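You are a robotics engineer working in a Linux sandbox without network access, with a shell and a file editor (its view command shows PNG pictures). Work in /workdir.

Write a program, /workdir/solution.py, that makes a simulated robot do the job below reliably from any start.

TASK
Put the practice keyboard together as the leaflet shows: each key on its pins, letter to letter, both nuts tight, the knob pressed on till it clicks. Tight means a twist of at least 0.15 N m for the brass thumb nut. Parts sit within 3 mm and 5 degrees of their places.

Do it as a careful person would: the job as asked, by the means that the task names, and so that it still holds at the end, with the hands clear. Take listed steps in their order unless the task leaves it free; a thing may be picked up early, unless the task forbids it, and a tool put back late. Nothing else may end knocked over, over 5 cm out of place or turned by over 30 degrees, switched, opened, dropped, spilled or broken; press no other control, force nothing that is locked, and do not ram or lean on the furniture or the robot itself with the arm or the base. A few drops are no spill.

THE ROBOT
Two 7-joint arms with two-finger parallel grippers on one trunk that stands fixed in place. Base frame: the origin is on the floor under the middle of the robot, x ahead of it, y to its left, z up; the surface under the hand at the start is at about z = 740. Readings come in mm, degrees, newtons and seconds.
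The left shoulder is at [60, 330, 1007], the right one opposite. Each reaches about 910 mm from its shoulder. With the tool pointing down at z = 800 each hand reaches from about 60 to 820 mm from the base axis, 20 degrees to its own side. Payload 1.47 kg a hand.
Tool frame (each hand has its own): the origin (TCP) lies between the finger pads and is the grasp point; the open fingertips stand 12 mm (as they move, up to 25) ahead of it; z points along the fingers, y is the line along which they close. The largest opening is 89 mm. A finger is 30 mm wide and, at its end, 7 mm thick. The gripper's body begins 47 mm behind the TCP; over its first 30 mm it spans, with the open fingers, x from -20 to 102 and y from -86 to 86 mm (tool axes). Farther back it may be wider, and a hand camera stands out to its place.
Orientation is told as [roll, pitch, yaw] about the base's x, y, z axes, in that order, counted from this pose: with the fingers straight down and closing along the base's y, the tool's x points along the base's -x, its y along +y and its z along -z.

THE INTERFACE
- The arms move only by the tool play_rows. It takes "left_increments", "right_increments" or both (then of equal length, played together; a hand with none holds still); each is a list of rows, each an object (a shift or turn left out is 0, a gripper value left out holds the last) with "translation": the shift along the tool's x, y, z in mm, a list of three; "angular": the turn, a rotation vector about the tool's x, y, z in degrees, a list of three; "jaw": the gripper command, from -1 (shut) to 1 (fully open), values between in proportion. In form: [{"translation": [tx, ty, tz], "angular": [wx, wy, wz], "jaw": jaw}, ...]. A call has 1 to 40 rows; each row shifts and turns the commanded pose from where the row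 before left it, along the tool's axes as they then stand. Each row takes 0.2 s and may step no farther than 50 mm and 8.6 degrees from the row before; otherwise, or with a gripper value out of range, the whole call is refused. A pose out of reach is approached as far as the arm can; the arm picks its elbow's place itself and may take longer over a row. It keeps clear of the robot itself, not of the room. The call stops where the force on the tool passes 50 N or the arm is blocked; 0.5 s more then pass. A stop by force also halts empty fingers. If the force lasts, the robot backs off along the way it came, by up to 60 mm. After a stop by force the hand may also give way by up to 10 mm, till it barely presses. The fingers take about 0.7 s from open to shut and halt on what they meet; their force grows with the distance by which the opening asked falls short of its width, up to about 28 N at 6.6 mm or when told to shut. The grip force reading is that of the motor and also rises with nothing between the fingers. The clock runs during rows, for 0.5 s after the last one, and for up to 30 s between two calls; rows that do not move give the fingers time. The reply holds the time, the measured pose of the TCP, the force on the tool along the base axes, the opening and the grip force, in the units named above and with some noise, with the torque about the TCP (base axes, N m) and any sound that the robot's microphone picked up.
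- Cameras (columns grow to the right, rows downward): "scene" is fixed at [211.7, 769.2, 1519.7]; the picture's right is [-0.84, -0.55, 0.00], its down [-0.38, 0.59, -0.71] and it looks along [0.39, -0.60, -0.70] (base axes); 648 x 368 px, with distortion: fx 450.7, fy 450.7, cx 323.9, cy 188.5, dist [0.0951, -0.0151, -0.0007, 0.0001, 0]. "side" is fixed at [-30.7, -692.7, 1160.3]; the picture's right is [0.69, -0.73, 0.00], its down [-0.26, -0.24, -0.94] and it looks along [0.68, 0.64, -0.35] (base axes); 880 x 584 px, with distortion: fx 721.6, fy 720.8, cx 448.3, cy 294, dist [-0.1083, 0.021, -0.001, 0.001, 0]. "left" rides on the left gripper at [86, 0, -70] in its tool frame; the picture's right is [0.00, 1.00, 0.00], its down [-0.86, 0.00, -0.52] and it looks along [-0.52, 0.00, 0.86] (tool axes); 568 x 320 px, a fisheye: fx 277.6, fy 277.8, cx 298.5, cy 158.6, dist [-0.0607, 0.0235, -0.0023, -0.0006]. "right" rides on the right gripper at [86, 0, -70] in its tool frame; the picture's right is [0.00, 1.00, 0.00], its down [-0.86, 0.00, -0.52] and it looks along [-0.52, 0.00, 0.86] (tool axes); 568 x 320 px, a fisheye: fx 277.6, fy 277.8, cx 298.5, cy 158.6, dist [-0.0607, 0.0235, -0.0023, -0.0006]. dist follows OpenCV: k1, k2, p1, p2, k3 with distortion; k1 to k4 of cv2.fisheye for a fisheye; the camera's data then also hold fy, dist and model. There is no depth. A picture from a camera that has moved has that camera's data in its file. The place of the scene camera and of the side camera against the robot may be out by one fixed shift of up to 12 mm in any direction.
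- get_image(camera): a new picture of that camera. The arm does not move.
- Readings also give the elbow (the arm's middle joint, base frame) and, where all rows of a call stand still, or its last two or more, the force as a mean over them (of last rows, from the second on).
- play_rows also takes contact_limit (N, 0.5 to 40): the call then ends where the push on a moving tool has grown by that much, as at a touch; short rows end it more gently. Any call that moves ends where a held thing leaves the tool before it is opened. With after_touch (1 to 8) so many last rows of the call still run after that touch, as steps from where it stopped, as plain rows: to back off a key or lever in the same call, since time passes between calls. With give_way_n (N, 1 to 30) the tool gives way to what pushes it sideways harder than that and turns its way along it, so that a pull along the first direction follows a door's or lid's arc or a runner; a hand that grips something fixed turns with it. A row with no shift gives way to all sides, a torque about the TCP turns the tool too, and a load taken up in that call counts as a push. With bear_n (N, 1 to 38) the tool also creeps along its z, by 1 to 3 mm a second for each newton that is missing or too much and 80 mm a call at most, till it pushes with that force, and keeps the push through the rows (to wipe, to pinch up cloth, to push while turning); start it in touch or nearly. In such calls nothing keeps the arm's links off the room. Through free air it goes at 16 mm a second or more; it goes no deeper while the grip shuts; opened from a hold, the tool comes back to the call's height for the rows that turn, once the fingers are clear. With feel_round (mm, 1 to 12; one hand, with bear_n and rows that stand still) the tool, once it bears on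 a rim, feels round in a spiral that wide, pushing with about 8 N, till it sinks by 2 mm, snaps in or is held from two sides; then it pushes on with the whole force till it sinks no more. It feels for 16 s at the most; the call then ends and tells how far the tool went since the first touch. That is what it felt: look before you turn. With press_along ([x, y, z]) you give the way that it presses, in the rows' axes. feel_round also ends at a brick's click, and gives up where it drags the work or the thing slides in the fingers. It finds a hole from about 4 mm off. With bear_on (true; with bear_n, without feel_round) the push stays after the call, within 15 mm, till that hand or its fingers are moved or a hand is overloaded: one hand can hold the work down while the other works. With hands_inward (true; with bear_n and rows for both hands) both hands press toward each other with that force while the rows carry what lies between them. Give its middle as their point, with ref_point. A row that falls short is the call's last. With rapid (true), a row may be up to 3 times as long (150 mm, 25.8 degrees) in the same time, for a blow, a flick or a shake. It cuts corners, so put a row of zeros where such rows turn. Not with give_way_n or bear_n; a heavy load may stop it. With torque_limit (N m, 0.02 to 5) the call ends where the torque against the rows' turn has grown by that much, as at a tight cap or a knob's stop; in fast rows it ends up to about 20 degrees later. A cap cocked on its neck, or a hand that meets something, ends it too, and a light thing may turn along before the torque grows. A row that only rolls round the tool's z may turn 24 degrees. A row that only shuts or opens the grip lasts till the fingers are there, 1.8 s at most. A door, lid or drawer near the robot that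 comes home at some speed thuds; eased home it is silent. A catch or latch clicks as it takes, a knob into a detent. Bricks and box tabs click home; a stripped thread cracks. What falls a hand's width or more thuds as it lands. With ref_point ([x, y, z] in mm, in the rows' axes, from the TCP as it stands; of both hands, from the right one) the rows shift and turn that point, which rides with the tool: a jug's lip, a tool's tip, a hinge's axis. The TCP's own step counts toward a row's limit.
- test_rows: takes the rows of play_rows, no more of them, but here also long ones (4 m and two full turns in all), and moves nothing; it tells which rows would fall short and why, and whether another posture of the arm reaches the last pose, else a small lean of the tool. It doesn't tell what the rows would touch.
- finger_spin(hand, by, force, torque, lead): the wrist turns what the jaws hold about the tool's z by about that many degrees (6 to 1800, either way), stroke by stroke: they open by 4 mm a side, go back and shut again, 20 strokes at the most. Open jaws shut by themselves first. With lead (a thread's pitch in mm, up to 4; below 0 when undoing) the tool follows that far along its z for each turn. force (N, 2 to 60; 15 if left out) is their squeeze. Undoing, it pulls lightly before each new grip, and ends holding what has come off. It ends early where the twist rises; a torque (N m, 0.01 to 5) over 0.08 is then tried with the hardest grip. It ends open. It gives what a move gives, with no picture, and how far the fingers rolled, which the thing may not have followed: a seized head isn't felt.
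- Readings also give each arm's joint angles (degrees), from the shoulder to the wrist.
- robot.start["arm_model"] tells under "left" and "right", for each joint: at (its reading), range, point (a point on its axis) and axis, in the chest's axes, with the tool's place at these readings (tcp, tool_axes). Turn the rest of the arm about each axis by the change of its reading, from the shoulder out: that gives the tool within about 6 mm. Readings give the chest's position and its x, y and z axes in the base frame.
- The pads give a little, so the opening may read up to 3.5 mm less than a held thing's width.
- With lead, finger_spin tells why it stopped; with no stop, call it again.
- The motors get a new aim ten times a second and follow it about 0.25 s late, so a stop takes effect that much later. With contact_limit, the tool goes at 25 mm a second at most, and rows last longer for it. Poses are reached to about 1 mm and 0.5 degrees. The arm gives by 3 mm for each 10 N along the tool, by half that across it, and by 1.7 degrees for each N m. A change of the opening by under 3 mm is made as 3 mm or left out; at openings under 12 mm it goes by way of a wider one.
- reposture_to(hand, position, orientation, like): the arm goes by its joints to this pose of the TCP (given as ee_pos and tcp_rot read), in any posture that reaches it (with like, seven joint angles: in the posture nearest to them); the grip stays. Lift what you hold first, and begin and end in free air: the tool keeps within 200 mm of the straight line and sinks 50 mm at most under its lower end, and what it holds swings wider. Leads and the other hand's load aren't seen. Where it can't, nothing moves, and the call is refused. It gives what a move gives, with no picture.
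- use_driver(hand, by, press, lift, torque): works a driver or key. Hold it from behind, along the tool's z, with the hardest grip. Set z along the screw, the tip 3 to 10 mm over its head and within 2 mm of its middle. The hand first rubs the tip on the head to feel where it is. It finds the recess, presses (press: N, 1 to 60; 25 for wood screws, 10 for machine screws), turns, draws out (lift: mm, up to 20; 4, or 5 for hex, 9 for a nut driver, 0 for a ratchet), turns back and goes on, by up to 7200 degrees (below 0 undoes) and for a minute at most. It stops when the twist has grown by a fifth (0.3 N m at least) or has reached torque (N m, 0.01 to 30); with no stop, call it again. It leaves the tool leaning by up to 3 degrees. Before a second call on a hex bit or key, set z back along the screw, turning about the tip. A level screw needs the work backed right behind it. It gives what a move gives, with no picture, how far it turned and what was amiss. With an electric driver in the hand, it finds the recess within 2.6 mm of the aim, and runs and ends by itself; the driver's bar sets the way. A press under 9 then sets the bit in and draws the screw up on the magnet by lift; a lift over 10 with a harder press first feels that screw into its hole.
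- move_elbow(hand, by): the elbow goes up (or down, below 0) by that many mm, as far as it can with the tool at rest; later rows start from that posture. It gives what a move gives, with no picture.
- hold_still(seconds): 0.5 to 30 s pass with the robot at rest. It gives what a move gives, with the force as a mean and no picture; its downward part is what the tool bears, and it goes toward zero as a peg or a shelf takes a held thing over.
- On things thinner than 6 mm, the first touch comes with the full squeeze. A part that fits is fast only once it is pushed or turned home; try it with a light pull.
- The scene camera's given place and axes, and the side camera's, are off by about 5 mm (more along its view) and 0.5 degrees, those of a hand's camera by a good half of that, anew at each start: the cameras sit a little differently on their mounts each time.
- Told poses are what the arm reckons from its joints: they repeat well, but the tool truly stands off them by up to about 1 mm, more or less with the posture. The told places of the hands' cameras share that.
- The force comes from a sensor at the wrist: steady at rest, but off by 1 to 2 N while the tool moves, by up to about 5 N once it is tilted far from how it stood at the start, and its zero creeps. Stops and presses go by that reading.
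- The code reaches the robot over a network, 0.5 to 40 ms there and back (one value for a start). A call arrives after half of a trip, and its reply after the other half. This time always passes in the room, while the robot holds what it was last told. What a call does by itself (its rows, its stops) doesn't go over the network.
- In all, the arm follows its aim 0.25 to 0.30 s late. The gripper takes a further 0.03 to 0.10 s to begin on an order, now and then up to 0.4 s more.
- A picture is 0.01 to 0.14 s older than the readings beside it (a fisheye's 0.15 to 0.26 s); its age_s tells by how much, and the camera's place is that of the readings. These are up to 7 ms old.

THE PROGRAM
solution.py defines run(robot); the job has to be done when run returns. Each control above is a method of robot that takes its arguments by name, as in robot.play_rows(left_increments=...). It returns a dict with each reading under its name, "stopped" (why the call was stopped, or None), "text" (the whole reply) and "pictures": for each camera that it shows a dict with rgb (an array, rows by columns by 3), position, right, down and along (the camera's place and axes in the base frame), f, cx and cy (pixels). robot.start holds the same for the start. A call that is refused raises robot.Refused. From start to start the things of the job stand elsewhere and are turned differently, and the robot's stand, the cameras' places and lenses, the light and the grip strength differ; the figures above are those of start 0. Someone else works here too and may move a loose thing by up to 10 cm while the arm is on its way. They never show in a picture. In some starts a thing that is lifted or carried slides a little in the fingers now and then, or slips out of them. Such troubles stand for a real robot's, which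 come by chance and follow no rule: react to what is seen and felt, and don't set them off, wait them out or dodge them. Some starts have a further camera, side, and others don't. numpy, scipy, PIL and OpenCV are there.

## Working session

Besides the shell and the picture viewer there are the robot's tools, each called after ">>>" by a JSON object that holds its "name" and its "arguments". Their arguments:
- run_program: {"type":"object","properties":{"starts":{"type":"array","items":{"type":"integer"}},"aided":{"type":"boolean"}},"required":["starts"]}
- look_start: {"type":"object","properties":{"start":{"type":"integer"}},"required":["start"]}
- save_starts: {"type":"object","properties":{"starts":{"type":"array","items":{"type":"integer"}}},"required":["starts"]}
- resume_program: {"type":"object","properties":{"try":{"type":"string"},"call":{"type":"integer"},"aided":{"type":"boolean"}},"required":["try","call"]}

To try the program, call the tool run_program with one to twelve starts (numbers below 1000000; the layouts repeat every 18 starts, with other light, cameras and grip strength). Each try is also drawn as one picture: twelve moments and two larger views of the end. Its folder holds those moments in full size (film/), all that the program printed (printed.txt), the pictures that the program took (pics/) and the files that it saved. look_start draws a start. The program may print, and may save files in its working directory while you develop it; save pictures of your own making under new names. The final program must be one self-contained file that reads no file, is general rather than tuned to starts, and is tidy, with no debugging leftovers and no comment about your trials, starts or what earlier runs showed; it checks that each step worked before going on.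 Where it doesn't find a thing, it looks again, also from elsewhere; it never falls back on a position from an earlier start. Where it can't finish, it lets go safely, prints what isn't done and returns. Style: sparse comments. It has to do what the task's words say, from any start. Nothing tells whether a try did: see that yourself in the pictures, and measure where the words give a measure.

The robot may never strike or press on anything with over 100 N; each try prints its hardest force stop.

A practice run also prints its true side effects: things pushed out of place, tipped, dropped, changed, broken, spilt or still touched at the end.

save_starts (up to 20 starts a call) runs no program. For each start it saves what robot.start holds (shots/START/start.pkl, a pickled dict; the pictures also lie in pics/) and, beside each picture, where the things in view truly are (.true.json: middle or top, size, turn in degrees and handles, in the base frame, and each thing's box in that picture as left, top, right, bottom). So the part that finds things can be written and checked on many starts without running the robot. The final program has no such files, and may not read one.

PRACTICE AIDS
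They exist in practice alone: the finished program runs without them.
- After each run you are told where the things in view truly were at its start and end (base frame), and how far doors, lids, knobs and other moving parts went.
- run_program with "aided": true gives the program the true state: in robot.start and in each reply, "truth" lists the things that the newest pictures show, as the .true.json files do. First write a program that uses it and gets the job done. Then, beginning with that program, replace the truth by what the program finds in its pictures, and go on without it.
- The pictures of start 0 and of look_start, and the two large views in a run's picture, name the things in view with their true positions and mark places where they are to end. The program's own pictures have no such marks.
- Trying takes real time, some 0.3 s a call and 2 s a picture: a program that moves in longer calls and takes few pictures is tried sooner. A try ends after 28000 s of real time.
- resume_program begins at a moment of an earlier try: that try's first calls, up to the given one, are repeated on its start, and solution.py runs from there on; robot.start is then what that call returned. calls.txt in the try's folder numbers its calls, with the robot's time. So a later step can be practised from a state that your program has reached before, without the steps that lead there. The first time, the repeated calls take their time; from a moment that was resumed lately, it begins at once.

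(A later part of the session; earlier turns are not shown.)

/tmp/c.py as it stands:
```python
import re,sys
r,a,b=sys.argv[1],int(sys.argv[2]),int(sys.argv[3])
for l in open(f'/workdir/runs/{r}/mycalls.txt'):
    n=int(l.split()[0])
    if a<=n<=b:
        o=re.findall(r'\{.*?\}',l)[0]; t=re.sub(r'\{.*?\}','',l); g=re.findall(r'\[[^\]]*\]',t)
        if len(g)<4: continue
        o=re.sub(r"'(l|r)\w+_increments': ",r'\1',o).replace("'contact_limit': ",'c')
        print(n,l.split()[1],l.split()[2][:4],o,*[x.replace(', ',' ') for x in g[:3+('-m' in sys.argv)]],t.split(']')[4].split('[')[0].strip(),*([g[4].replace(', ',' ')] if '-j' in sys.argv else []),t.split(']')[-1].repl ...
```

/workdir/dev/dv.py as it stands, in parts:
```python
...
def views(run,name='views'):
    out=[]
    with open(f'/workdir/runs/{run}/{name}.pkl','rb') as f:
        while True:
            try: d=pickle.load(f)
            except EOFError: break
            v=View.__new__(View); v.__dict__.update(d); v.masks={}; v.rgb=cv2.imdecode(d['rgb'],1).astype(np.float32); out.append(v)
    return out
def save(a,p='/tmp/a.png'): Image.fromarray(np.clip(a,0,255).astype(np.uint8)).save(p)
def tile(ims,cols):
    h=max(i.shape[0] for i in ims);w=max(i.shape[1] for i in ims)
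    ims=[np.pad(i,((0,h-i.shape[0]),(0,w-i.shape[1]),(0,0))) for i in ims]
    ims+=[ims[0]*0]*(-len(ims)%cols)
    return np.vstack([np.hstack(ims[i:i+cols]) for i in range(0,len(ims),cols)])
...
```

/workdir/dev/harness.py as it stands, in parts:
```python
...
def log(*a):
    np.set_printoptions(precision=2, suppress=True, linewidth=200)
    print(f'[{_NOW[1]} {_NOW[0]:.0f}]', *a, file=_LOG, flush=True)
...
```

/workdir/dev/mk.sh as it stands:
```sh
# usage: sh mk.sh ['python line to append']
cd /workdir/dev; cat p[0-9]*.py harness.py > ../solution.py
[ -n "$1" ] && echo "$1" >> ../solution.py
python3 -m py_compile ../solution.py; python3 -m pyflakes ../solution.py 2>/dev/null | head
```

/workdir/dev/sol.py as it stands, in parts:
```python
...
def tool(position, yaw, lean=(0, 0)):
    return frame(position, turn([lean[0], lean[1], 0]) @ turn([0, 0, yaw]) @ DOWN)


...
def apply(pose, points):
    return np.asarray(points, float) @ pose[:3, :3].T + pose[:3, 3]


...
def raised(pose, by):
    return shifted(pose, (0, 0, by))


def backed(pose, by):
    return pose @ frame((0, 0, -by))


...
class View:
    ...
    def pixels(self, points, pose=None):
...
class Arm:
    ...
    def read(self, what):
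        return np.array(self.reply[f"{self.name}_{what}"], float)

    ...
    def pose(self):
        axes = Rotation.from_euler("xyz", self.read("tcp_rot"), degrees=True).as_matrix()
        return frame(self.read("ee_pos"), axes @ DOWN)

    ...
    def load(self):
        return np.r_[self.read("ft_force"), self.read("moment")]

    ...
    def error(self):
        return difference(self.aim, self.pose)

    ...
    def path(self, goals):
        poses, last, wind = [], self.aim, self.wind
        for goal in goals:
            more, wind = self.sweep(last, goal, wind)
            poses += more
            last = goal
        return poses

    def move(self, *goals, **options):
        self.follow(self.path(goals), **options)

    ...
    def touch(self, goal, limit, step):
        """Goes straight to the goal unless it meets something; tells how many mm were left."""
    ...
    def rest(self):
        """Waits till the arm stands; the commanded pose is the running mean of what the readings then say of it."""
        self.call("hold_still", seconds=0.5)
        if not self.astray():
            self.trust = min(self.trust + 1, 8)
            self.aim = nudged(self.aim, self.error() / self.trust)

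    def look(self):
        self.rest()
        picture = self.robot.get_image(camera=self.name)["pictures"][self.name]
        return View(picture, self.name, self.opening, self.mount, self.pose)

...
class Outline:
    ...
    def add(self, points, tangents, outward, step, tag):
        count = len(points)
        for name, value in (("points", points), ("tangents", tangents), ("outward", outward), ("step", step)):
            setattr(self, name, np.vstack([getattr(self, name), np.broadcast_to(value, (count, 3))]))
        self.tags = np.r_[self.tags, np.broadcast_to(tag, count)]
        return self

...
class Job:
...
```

View /tmp/a.png

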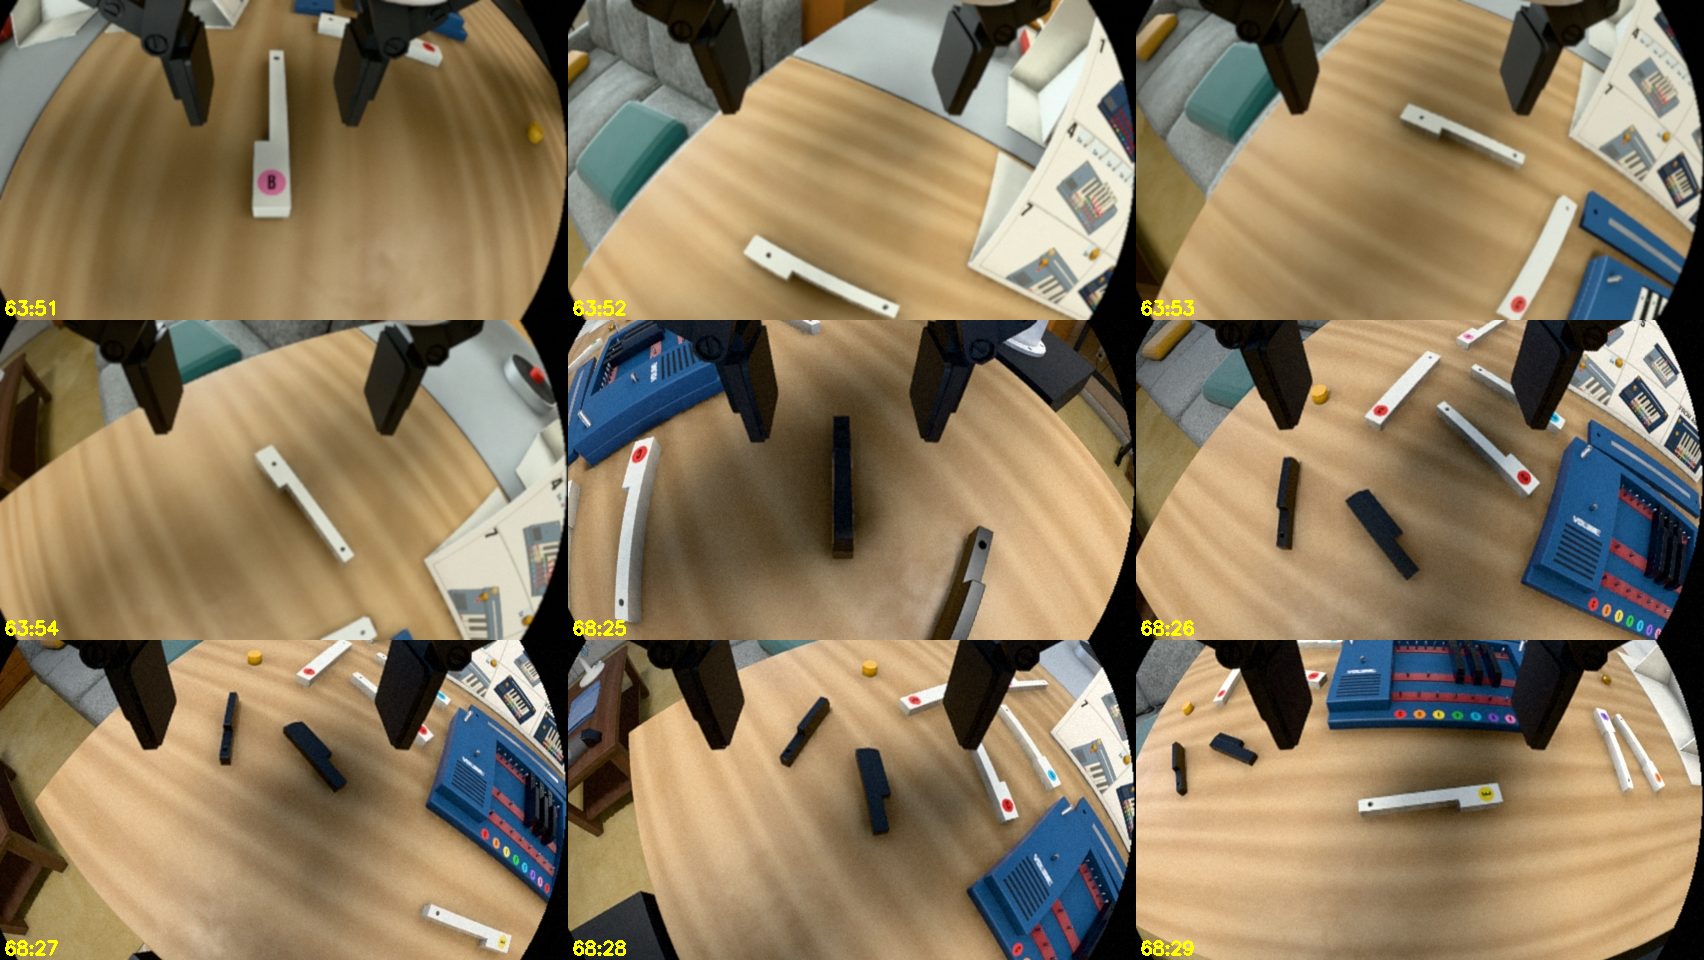

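```bash
cd /workdir; python3 - <<'E'
import pickle,numpy as np
s=pickle.load(open('shots/0/start.pkl','rb'))
for h in ('left','right'):
    m=s['arm_model'][h]
    for k,v in m.items(): print(h,k,np.round(np.array(v,float),2).tolist())
E
python3 /tmp/c.py 017_start64 469 494 30 | cut -c1-150
```

```text
left at [39.7, -14.22, -13.69, 115.0, -3.4, 78.88, -152.96]
left range [[-175.0, 175.0], [-116.0, 118.0], [-175.0, 175.0], [-3.0, 181.0], [-175.0, 175.0], [-95.0, 178.0], [-175.0, 175.0]]
left point [[60.0, 330.0, 0.0], [60.0, 330.0, 0.0], [4.6, 376.0, 284.0], [50.6, 354.0, 296.6], [365.2, 198.3, 306.3], [365.2, 198.3, 306.3], [432.9, 163.7, 209.2]]
left axis [[0.0, 0.0, -1.0], [0.64, 0.77, 0.0], [0.19, -0.16, -0.97], [0.44, 0.89, -0.06], [-0.87, 0.45, 0.19], [0.46, 0.89, 0.0], [0.0, -0.0, 1.0]]
left slides [0.0, 0.0, 0.0, 0.0, 0.0, 0.0, 0.0]
left tcp [432.8, 163.8, 59.4]
left tool_axes [[-1.0, 0.0, 0.0], [0.0, 1.0, 0.0], [-0.0, 0.0, -1.0]]
right at [82.54, -24.19, -51.44, 125.19, -19.76, 71.52, -139.79]
right range [[-175.0, 175.0], [-116.0, 118.0], [-175.0, 175.0], [-3.0, 181.0], [-175.0, 175.0], [-95.0, 178.0], [-175.0, 175.0]]
right point [[60.0, -330.0, 0.0], [60.0, -330.0, 0.0], [44.4, -449.0, 267.3], [89.0, -424.8, 280.7], [371.7, -220.2, 241.3], [371.7, -220.2, 241.3], [429.8, -171.2, 144.3]]
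right axis [[0.0, 0.0, 1.0], [-0.99, 0.13, 0.0], [-0.05, -0.41, 0.91], [-0.53, 0.79, 0.32], [0.72, 0.61, -0.32], [-0.65, 0.76, -0.0], [0.0, -0.0, -1.0]]
right slides [0.0, 0.0, 0.0, 0.0, 0.0, 0.0, 0.0]
right tcp [429.9, -171.3, -5.5]
right tool_axes [[-1.0, 0.0, -0.0], [0.0, 1.0, -0.0], [0.0, -0.0, -1.0]]
470 855.5 play {r40} [572.7 15.3 828.8] [-0.7 35.8 -166.2] [0.1 -0.1 0.7] 59.5 0.0 
471 858.9 play {r10} [848.8 -172.0 820.6] [-0.1 35.7 -164.9] [0.4 -0.4 0.6] 59.5 0.1 
472 860.0 move {'hand': 'right', 'by': 26.08927537136404} [848.8 -171.6 820.1] [0.0 35.7 -164.9] [0.6 -0.3 0.4] 59.5 0.0 
475 862.1 play {r2} [871.9 -163.9 785.9] [-0.1 36.2 -164.4] [0.3 -0.5 0.5] 35.6 0.0 
476 863.6 play {r5, c4} [883.0 -160.4 772.0] [-0.1 36.3 -164.5] [0.3 -0.4 0.8] 35.6 0.1 
477 864.6 play {r1} [882.9 -160.3 772.0] [-0.2 36.3 -164.5] [0.2 -0.2 0.7] 23.9 27.6 
478 865.5 play {r2} [882.7 -160.8 783.2] [-0.2 36.2 -164.4] [0.2 -0.1 -0.1] 23.9 27.5 
479 868.3 play {r11} [570.2 -128.5 787.1] [0.2 36.4 -134.6] [0.2 -0.2 -0.2] 23.9 27.9 
480 870.8 play {r10, c2} [570.6 -128.4 771.9] [0.2 36.4 -134.6] [0.1 -0.2 0.5] 23.9 27.8 stopped in row 10 (right hand
481 871.8 play {r1} [570.6 -128.4 771.9] [0.2 36.4 -134.6] [0.0 -0.1 0.4] 38.1 0.0 
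482 872.6 play {r1} [553.4 -145.0 804.1] [0.2 36.4 -134.6] [0.3 -0.1 0.4] 38.1 0.0 
483 877.7 play {r22} [318.7 -341.9 1089.2] [0.1 0.0 -27.9] [0.5 0.0 0.5] 38.1 0.1 
484 879.0 move {'hand': 'right', 'by': 30.554591555362265} [318.9 -341.7 1089.4] [0.1 0.0 -28.0] [0.3 0.0 0.5] 38.1 0.0 
485 882.8 play {l16} [578.2 -120.1 830.6] [-0.1 0.3 -0.1] [-0.4 0.8 0.4] 60.5 0.1 
488 884.9 play {l2} [578.8 -119.5 786.8] [-0.1 0.2 0.5] [-0.5 1.6 0.0] 39.1 0.1 
489 886.4 play {l5, c4} [578.6 -120.2 770.2] [-0.2 0.2 0.4] [-0.5 1.0 0.4] 39.1 0.1 
490 887.5 play {l1} [578.6 -120.3 770.4] [-0.2 0.2 0.4] [-0.5 1.0 0.5] 23.2 28.0 
491 888.5 play {l2} [578.7 -120.4 782.8] [-0.2 0.2 0.4] [-0.6 1.2 0.1] 23.2 27.7 
492 892.5 play {l17} [641.5 223.9 849.0] [-0.2 0.4 30.0] [-0.6 0.9 -0.1] 23.2 27.8 
```

```bash
cd /workdir; grep -h " view " runs/017_start64/log.txt | awk '{print $1,$4}' | tail -14 | tr '\n' ' '
```

```text
[409 60 [412 61 [419 62 [442 63 [446 64 [453 65 [469 66 [474 67 [487 68 [494 69 [509 70 [512 71 [519 72 [536 73 
```

```bash
cd /workdir/dev; cat > x_hand.py <<'E'

def _run(robot):
    job = Job(robot)
    L, R = job.arms
    park = lambda a: a.move(tool((320, 340 * a.side, 1090), 28 * a.side))
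    def show(tag, a):
        log(tag, a.name, 'wind', round(a.wind), a.read('joint angles'), 'elbow', a.read('elbow'), 'err', a.error(), a.load[:3])
    def tryit(tag, a, *goals, **k):
        try:
            a.move(*goals, **k); a.rest(); show(tag, a); return True
        except Trouble as t:
            log(tag, 'TROUBLE', t, a.reply['text'][-300:].replace('\n', ' | ')); show(tag, a); return False
    for a in job.arms: park(a)
    for a in job.arms:
        for yaw in (0, 180):
            tryit(f'wait {yaw}', a, tool((470, 200 * a.side, 930), yaw), opening=20)
            for lean in (45, 90):
                tryit(f'yaw {yaw} lean {lean}', a, tool((470, 15 * a.side, 950), yaw, (-lean * a.side, 0)))
            tryit(f'back {yaw}', a, tool((470, 200 * a.side, 930), yaw))
        park(a); show('park', a)
    for lean in (45, 90):
        for yl, yr, dx in ((0, 180, -48), (180, 0, 48), (180, 180, 48), (180, 180, 74)):
            gl = backed(tool((470 + dx / 2, 0, 950), yl, (-lean, 0)), 15)
            gr = backed(tool((470 - dx / 2, 0, 950), yr, (lean, 0)), 15)
            tag = f'both {lean} {yl} {yr} {dx}'
            ok = tryit(tag, L, backed(gl, 100), gl, opening=16) and tryit(tag, R, backed(gr, 150), backed(gr, 50), opening=40)
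            if ok:
                try:
                    log('left', R.touch(gr, 4, 4)); show(tag, R); log(R.reply['text'][-200:].replace('\n', ' | ')); R.look()
                except Trouble as t: log('TROUBLE', t)
            tryit('away', R, backed(R.aim, 120)); park(R)
            tryit('away', L, backed(L.aim, 100)); park(L)
    for a in job.arms:
        for d in (400, 520, 640):
            for b in (0,):
                p = (60 + d, a.side * 330, 800)
                tryit(f'over {d}', a, tool(np.add(p, (0, 0, 60)), 180))
                for phi in (50, -25):
                    tryit(f'flip {d} {phi}', a, tool(p, 180, (0, -phi)))
        tryit('up', a, raised(a.aim, 100)); park(a)
E
sh mk.sh "$(cat x_hand.py)"
```

```text
(no output)
```

>>> {"name": "run_program", "arguments": {"starts": [0]}}

```text
start 0: the program ran to its end; ended at 475 s after 188 calls; force stops 0; side effects: none; picture: runs/018_start0/film.png
truly, at the start (base frame, mm): low c piano key middle [885.0, 386.0, 748.0], turned -158.0 degrees; black piano key middle [683.0, 232.0, 753.0], turned 113.0 degrees; note d piano key middle [497.0, -327.0, 748.0], turned -81.0 degrees; black piano key middle [476.0, 138.0, 753.0], turned -36.0 degrees; note e piano key middle [576.0, 349.0, 748.0], turned -94.0 degrees; note f piano key middle [768.0, -241.0, 748.0], turned 82.0 degrees; black piano key middle [684.0, -383.0, 753.0], turned -149.0 degrees; note g piano key middle [453.0, 291.0, 748.0], turned 90.0 degrees; black piano key middle [662.0, 419.0, 753.0], turned 77.0 degrees; note a piano key middle [572.0, -186.0, 748.0], turned -97.0 degrees; black piano key middle [751.0, -158.0, 753.0], turned -119.0 degrees; note b piano key middle [644.0, 514.0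, 748.0], turned 71.0 degrees; high c piano key middle [710.0, 297.0, 748.0], turned -93.0 degrees; top panel middle [800.0, 43.0, 746.0], turned -84.0 degrees; brass thumb nut middle [884.0, -251.0, 748.0], turned 121.0 degrees; brass thumb nut middle [772.0, -297.0, 748.0], turned 18.0 degrees
truly, at the end (base frame, mm): low c piano key middle [885.0, 386.0, 748.0], turned -158.0 degrees; black piano key middle [683.0, 232.0, 753.0], turned 113.0 degrees; note d piano key middle [497.0, -327.0, 748.0], turned -81.0 degrees; black piano key middle [476.0, 138.0, 753.0], turned -36.0 degrees; note e piano key middle [576.0, 349.0, 748.0], turned -94.0 degrees; note f piano key middle [768.0, -241.0, 748.0], turned 82.0 degrees; black piano key middle [684.0, -383.0, 753.0], turned -149.0 degrees; note g piano key middle [453.0, 291.0, 748.0], turned 90.0 degrees; black piano key middle [662.0, 419.0, 753.0], turned 77.0 degrees; note a piano key middle [572.0, -186.0, 748.0], turned -97.0 degrees; black piano key middle [751.0, -158.0, 753.0], turned -119.0 degrees; note b piano key middle [644.0, 514.0, 748.0], turned 71.0 degrees; high c piano key middle [710.0, 297.0, 748.0], turned -93.0 degrees; top panel middle [800.0, 43.0, 746.0], turned -84.0 degrees; brass thumb nut middle [884.0, -251.0, 748.0], turned 121.0 degrees; brass thumb nut middle [772.0, -297.0, 748.0], turned 18.0 degrees
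```

```bash
cd /workdir; python3 - <<'E'
import re
for l in open('runs/018_start0/log.txt'):
    if 'away' in l and 'TROUBLE' not in l or 'back' in l and 'TROUBLE' not in l or 'view' in l: continue
    l=re.sub(r'-?\d+\.\d*',lambda m:str(round(float(m.group()))),l); l=re.sub(r' +',' ',l).replace('[ ','[').replace(' ]',']')
    print(l.strip()[:190])
E
```

```text
[4 7] wait 0 left wind 18 [40 -6 -22 129 -2 56 -161] elbow [88 332 1303] err [0 0 0 0 0 0] [0 0 0]
[6 11] yaw 0 lean 45 left wind 38 [119 -26 -88 132 27 30 -175] elbow [169 417 1270] err [0 0 0 0 0 0] [0 0 0]
[8 14] yaw 0 lean 90 left wind 38 [115 -99 -98 139 -16 16 -176] elbow [228 571 956] err [0 0 0 0 0 0] [0 0 0]
[12 26] wait 180 left wind 198 [72 -8 -53 129 -8 57 24] elbow [97 353 1301] err [0 0 0 0 0 0] [0 0 0]
[14 29] yaw 180 lean 45 left wind 218 [95 4 -71 128 64 50 -19] elbow [106 290 1298] err [0 0 0 0 0 0] [0 0 0]
[16 32] yaw 180 lean 90 left wind 218 [61 28 -54 134 111 104 -56] elbow [175 208 1253] err [0 0 0 0 0 0] [0 0 0]
[19 42] park left wind 26 [76 -67 -36 129 -35 110 -105] elbow [28 583 1161] err [0 0 0 0 0 0] [0 0 0]
[21 45] wait 0 right wind 18 [94 -18 -72 128 -20 59 -147] elbow [115 -399 1291] err [0 0 0 0 0 0] [0 0 0]
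[23 48] yaw 0 lean 45 right wind 38 [120 -41 -88 133 -2 26 -155] elbow [200 -470 1230] err [0 0 0 0 0 0] [0 -1 0]
[25 52] yaw 0 lean 90 right wind 38 [114 -104 -99 138 -30 18 -166] elbow [222 -567 929] err [0 0 0 0 0 0] [1 -1 0]
[29 63] wait 180 right wind 198 [73 -8 -54 129 -8 56 24] elbow [97 -354 1301] err [0 0 1 0 0 0] [0 0 0]
[31 67] yaw 180 lean 45 right wind 218 [91 3 -68 128 63 50 -19] elbow [108 -292 1298] err [0 0 0 0 0 0] [0 -1 0]
[33 70] yaw 180 lean 90 right wind 218 [61 28 -54 133 110 104 -56] elbow [176 -207 1252] err [0 0 0 0 0 0] [0 -1 0]
[36 80] park right wind 26 [76 -68 -36 129 -35 110 -105] elbow [29 -585 1157] err [0 -1 1 0 0 0] [0 0 0]
[38 85] both 45 0 180 -48 left wind 40 [121 -76 -82 132 -58 44 -114] elbow [250 545 1086] err [0 0 0 0 0 0] [0 0 0]
[40 93] both 45 0 180 -48 right wind 213 [106 -14 -82 125 41 46 -5] elbow [127 -376 1293] err [0 0 0 0 0 0] [0 -1 -1]
[41 96] left 0
[41 96] both 45 0 180 -48 right wind 213 [128 -18 -99 126 40 37 -4] elbow [161 -374 1284] err [-1 0 -1 0 0 0] [0 -1 0]
[41 96] right_elbow: [161, -374, 1284] | right joints allow a turn about the tool's z of: [180, -240] | chest position: [0, 0, 1007] | chest axes: [[1, 0, 0], [0, 1, 0], [0, 0, 1]]
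[51 120] both 45 180 0 48 left wind 216 [128 -19 -99 126 38 36 -2] elbow [164 378 1282] err [0 0 1 0 0 0] [0 0 0]
[53 125] both 45 180 0 48 right wind 36 [114 -75 -76 133 -50 48 -118] elbow [222 -564 1094] err [0 0 0 0 0 0] [0 -1 -1]
[54 128] left 0
[54 128] both 45 180 0 48 right wind 36 [121 -74 -82 133 -56 42 -114] elbow [248 -543 1096] err [0 0 1 0 0 0] [0 -1 0]
[54 128] | right_elbow: [248, -543, 1096] | right joints allow a turn about the tool's z of: [360, -70] | chest position: [0, 0, 1007] | chest axes: [[1, 0, 0], [0, 1, 0], [0, 0, 1]]
[64 152] both 45 180 180 48 left wind 216 [129 -17 -100 125 40 37 -4] elbow [161 372 1284] err [0 0 0 0 0 0] [0 0 0]
[66 160] both 45 180 180 48 right wind 216 [82 -18 -56 134 40 42 -2] elbow [94 -398 1295] err [0 0 0 0 0 0] [0 -1 -1]
[67 164] left 0
[67 164] both 45 180 180 48 right wind 216 [90 -8 -61 133 54 40 -12] elbow [106 -345 1301] err [0 -1 0 0 0 0] [0 -1 0]
[67 164] right_elbow: [106, -345, 1301] | right joints allow a turn about the tool's z of: [180, -240] | chest position: [0, 0, 1007] | chest axes: [[1, 0, 0], [0, 1, 0], [0, 0, 1]]
[77 191] both 45 180 180 74 left wind 216 [133 -20 -104 123 36 37 -2] elbow [173 376 1278] err [0 0 0 0 0 0] [0 0 0]
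[79 199] both 45 180 180 74 right wind 217 [77 -20 -50 137 39 41 -1] elbow [84 -404 1294] err [0 0 0 0 0 0] [0 0 -1]
[80 202] left 0
[80 202] both 45 180 180 74 right wind 217 [84 -10 -54 136 53 39 -10] elbow [100 -356 1301] err [0 -1 0 0 0 0] [0 0 -1]
[80 202] lbow: [100, -356, 1301] | right joints allow a turn about the tool's z of: [180, -250] | chest position: [0, 0, 1007] | chest axes: [[1, 0, 0], [0, 1, 0], [0, 0, 1]]
[90 228] both 90 0 180 -48 left wind 39 [111 -109 -102 141 -44 19 -156] elbow [205 568 903] err [0 -1 0 0 0 0] [1 0 0]
[93 238] both 90 0 180 -48 right wind 211 [111 -78 -97 134 29 28 -29] elbow [212 -580 1059] err [0 0 0 0 0 0] [0 -1 0]
[94 241] left 0
[94 241] both 90 0 180 -48 right wind 211 [119 -81 -96 133 30 21 -30] elbow [248 -558 1046] err [0 0 0 0 0 0] [0 -1 -1]
[94 241] right_elbow: [248, -558, 1046] | right joints allow a turn about the tool's z of: [230, -200] | chest position: [0, 0, 1007] | chest axes: [[1, 0, 0], [0, 1, 0], [0, 0, 1]]
[105 269] both 90 180 0 48 left wind 216 [122 -69 -99 130 52 29 -44] elbow [249 538 1105] err [0 0 0 0 0 0] [1 0 0]
[107 276] both 90 180 0 48 right wind 34 [101 -109 -102 144 -37 27 -161] elbow [161 -590 903] err [0 0 0 0 0 0] [1 -1 -1]
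[108 279] left 0
[108 279] both 90 180 0 48 right wind 34 [111 -107 -102 142 -40 18 -159] elbow [207 -570 910] err [0 0 0 0 0 0] [1 -1 -1]
[108 279]] | right_elbow: [207, -570, 910] | right joints allow a turn about the tool's z of: [360, -20] | chest position: [0, 0, 1007] | chest axes: [[1, 0, 0], [0, 1, 0], [0, 0, 1]]
[119 307] both 90 180 180 48 left wind 216 [122 -68 -99 130 53 30 -45] elbow [249 537 1107] err [0 0 0 0 0 0] [1 0 0]
[122 318] both 90 180 180 48 right wind 214 [108 -61 -97 141 56 36 -48] elbow [189 -562 1142] err [0 0 -1 0 0 0] [0 0 -1]
[123 321] left 0
[123 321] both 90 180 180 48 right wind 214 [117 -66 -96 139 62 28 -53] elbow [228 -546 1123] err [1 0 0 0 0 0] [1 -1 -1]
[123 321] right_elbow: [228, -546, 1123] | right joints allow a turn about the tool's z of: [230, -200] | chest position: [0, 0, 1007] | chest axes: [[1, 0, 0], [0, 1, 0], [0, 0, 1]]
[134 353] both 90 180 180 74 left wind 215 [124 -68 -100 127 52 31 -44] elbow [255 530 1110] err [1 0 0 0 0 0] [1 0 0]
[137 363] both 90 180 180 74 right wind 215 [106 -61 -96 144 57 36 -50] elbow [183 -565 1143] err [0 0 1 0 0 0] [0 -1 -1]
[138 366] left 0
[138 366] both 90 180 180 74 right wind 215 [116 -66 -95 141 63 27 -54] elbow [224 -550 1123] err [1 0 1 0 0 0] [0 0 -1]
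[138 366] right_elbow: [224, -550, 1123] | right joints allow a turn about the tool's z of: [230, -210] | chest position: [0, 0, 1007] | chest axes: [[1, 0, 0], [0, 1, 0], [0, 0, 1]]
[148 394] over 400 left wind 180 [40 -5 -40 140 -4 44 3] elbow [94 345 1302] err [0 0 1 0 0 0] [0 0 0]
[150 398] flip 400 50 left wind 180 [-16 26 16 169 4 -64 -8] elbow [230 362 1249] err [-1 0 0 0 0 0] [1 0 0]
[152 402] flip 400 -25 left wind 180 [-15 21 16 118 -6 66 4] elbow [212 355 1262] err [1 0 0 0 0 0] [1 0 0]
[154 404] over 520 left wind 180 [-14 17 15 114 -6 49 4] elbow [195 350 1272] err [0 0 0 0 0 0] [0 0 0]
[156 408] flip 520 50 left wind 180 [20 31 -22 148 -9 -48 15] elbow [248 283 1233] err [0 0 1 0 0 0] [1 0 0]
[158 412] flip 520 -25 left wind 180 [-16 43 21 84 -13 80 8] elbow [293 376 1187] err [0 0 1 0 0 0] [0 0 0]
[160 415] over 640 left wind 180 [-16 42 23 78 -16 64 9] elbow [288 374 1194] err [0 0 1 0 0 0] [1 0 0]
[162 418] flip 640 50 left wind 180 [21 43 -29 122 -23 -35 33] elbow [286 271 1191] err [0 -1 1 0 0 0] [1 0 0]
[164 423] flip 640 -25 TROUBLE a place was out of the left arm's reach right_finger_force: 0 | right_joint angles: [60, -58, -33, 130, -28, 101, -117] | right_elbow: [-27, -538, 1202] | left
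[164 423] flip 640 -25 left wind 180 [-24 39 27 101 -32 31 21] elbow [270 398 1206] err [0 0 0 0 0 0] [0 0 0]
[166 426] up left wind 180 [-29 30 34 98 -25 42 16] elbow [236 394 1239] err [0 0 0 0 0 0] [1 0 0]
[169 438] over 400 right wind 180 [38 -5 -38 141 -4 43 3] elbow [93 -345 1302] err [0 0 0 0 0 0] [0 0 -1]
[171 442] flip 400 50 right wind 180 [-13 26 13 169 3 -64 -6] elbow [231 -356 1249] err [-1 0 1 0 0 0] [0 -1 -1]
[173 446] flip 400 -25 right wind 180 [-11 21 12 118 -4 66 3] elbow [213 -349 1262] err [0 0 1 0 0 0] [0 0 0]
[175 448] over 520 right wind 180 [-11 17 12 114 -4 49 3] elbow [195 -345 1272] err [0 0 1 0 0 0] [0 0 -1]
[177 452] flip 520 50 right wind 180 [15 30 -17 148 -8 -47 12] elbow [247 -297 1236] err [0 0 1 0 0 0] [0 0 -1]
[179 456] flip 520 -25 right wind 180 [-13 42 17 85 -10 80 7] elbow [292 -367 1189] err [0 0 1 0 0 0] [0 0 0]
[181 459] over 640 right wind 180 [-12 40 17 79 -12 62 7] elbow [286 -363 1198] err [0 0 1 0 0 0] [0 0 -1]
[183 462] flip 640 50 right wind 180 [15 41 -21 123 -18 -34 25] elbow [286 -288 1196] err [-1 0 1 0 0 0] [0 0 -1]
[185 467] flip 640 -25 TROUBLE a place was out of the right arm's reach .0 | right_finger_force: 0 | right_joint angles: [-21, 38, 24, 102, -27, 30, 18] | right_elbow: [270, -390, 1209] | ri
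[185 467] flip 640 -25 right wind 180 [-21 38 24 102 -27 30 18] elbow [270 -390 1209] err [0 0 0 0 0 0] [0 0 -1]
[187 470] up right wind 180 [-24 28 28 99 -20 41 13] elbow [235 -382 1242] err [0 0 0 0 0 0] [0 0 -1]
[188 475] real 389 cpu 2
```

```bash
cd /workdir; grep -h "view\|take nut\|take knob\|parts " runs/016_start41/log.txt | sed -n '28,48p' | cut -c1-150; echo; grep -h "view\|take nut\|take knob\|parts \|TROUBLE" runs/014_start39/log.txt | tail -42 | grep -v view | cut -c1-150; grep -h "TROUBLE" -A3 runs/014_start39/log.txt | grep view | head -20 | tr '\n' ' '
```

```text
[104 168] view 24 right
[107 171] view 25 right
[110 175] view 26 right
[110 175] parts 3 black key[440. 126.]1.20 black key[444. 532.]1.19 black key[359. -69.]1.16 black key[ 529. -297.]1.08 black key[412.  36.]1.04 low C
[113 183] view 27 right
[113 183] take nut 0.71 0.54 [-0.21  0.16 -0.21  0.   -0.   -0.46]
[120 192] view 28 right
[129 208] view 29 right
[132 211] view 30 right
[135 215] view 31 right
[135 215] parts 3 black key[444. 532.]1.19 black key[359. -69.]1.16 black key[ 529. -297.]1.07 black key[412.  36.]1.04 low C[606. 324.]1.00 G[329. 33
[138 224] view 32 right
[138 224] take nut 0.65 0.51 [-0.14  0.37 -0.09  0.   -0.   -0.31]
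[145 232] view 33 right
[271 442] view 34 right
[274 445] view 35 right
[277 449] view 36 right
[277 449] parts 3 black key[412.  36.]1.21 black key[444. 532.]1.19 black key[440. 126.]1.12 black key[359. -68.]1.08 black key[ 529. -297.]1.02 low C
[280 461] view 37 right
[280 461] take nut 0.68 0.55 [-0.73  0.28 -0.08  0.    0.   -0.02]
[287 470] view 38 right

[434 662] take nut (np.float64(0.8), array([ 0.21, -0.41, -0.06, -0.  ,  0.  ,  0.29])) (np.float64(0.47), array([-1.9 , -0.5 , -0.01,  0.  , -0.  ,  
[465 716] TROUBLE the nut did not come tight [627.  -40.1 883.7]
[475 728] parts 3 knob[487. 486.]0.95 nut[ 620. -207.]0.73 nut[631. -44.]0.69 
[492 771] TROUBLE the nut did not come tight [627.9 -39.8 884.1]
[502 783] parts 3 knob[487. 486.]0.95 nut[ 620. -207.]0.76 nut[585. -73.]0.48 
[505 787] take nut (np.float64(0.72), array([-0.91, -0.43, -0.04, -0.  , -0.  ,  1.22])) (np.float64(0.48), array([-3.39, -0.32,  0.01, -0.  , -0.  , 
[524 944] TROUBLE the nut cannot be taken where it lies [625.6 -46.6 884.2]
[534 958] parts 3 knob[487. 486.]0.95 nut[586. -73.]0.52 
[534 958] TROUBLE the nut cannot be taken where it lies [529.4 -29.1 937.1]
[544 975] parts 3 knob[487. 486.]0.95 nut[586. -73.]0.52 
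[544 975] TROUBLE the nut cannot be taken where it lies [530.  -27.7 937.7]
[469 721] view 68 right [472 724] view 69 right [496 776] view 74 right [499 779] view 75 right [528 951] view 80 right [531 954] view 81 right [538 968] view 83 right [541 971] view 84 right 
```

```bash
cd /workdir/dev; cat > /tmp/z.py <<'E'
import sys; sys.path.insert(0,'/workdir/dev')
from dv import *
def crop(v,p,half=22,size=220):
    px=v.pixels(np.array([p],float))[0]
    d=np.linalg.norm(v.pose[:3,3]-p); h=half*v.focal[0]/d
    M=np.array([[-2*h/size,0,px[0]+h],[0,-2*h/size,px[1]+h]],np.float32)
    return cv2.warpAffine(v.rgb,M,(size,size),flags=cv2.INTER_CUBIC|cv2.WARP_INVERSE_MAP)
if __name__=='__main__':
    ims=[]
    V=views('016_start41')
    p=apply(V[27].tool,(0,0,60+25)); p[2]=748; print(p)
    for i in (24,25,26,27): ims.append(crop(V[i],p))
    for i in (32,37):
        p=apply(V[i].tool,(0,0,60+25)); p[2]=748; ims.append(crop(V[i],p))
    V=views('014_start39')
    for i in (74,75,76,80,81,82): ims.append(crop(V[i],np.array([586,-73,750.])))
    V=views('017_start64')
    for i in (64,67,68,71):
        p=apply(V[i].tool,(0,0,60+22)); p[2]=748; ims.append(crop(V[i],p))
    V=views('014_start53')
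    for i in (99,100,104):
        p=apply(V[i].tool,(0,0,60+22)); p[2]=748; ims.append(crop(V[i],p))
    save(tile(ims,6))
E
python3 /tmp/z.py
```

```text
[ 408.41 -224.02  748.  ]
```

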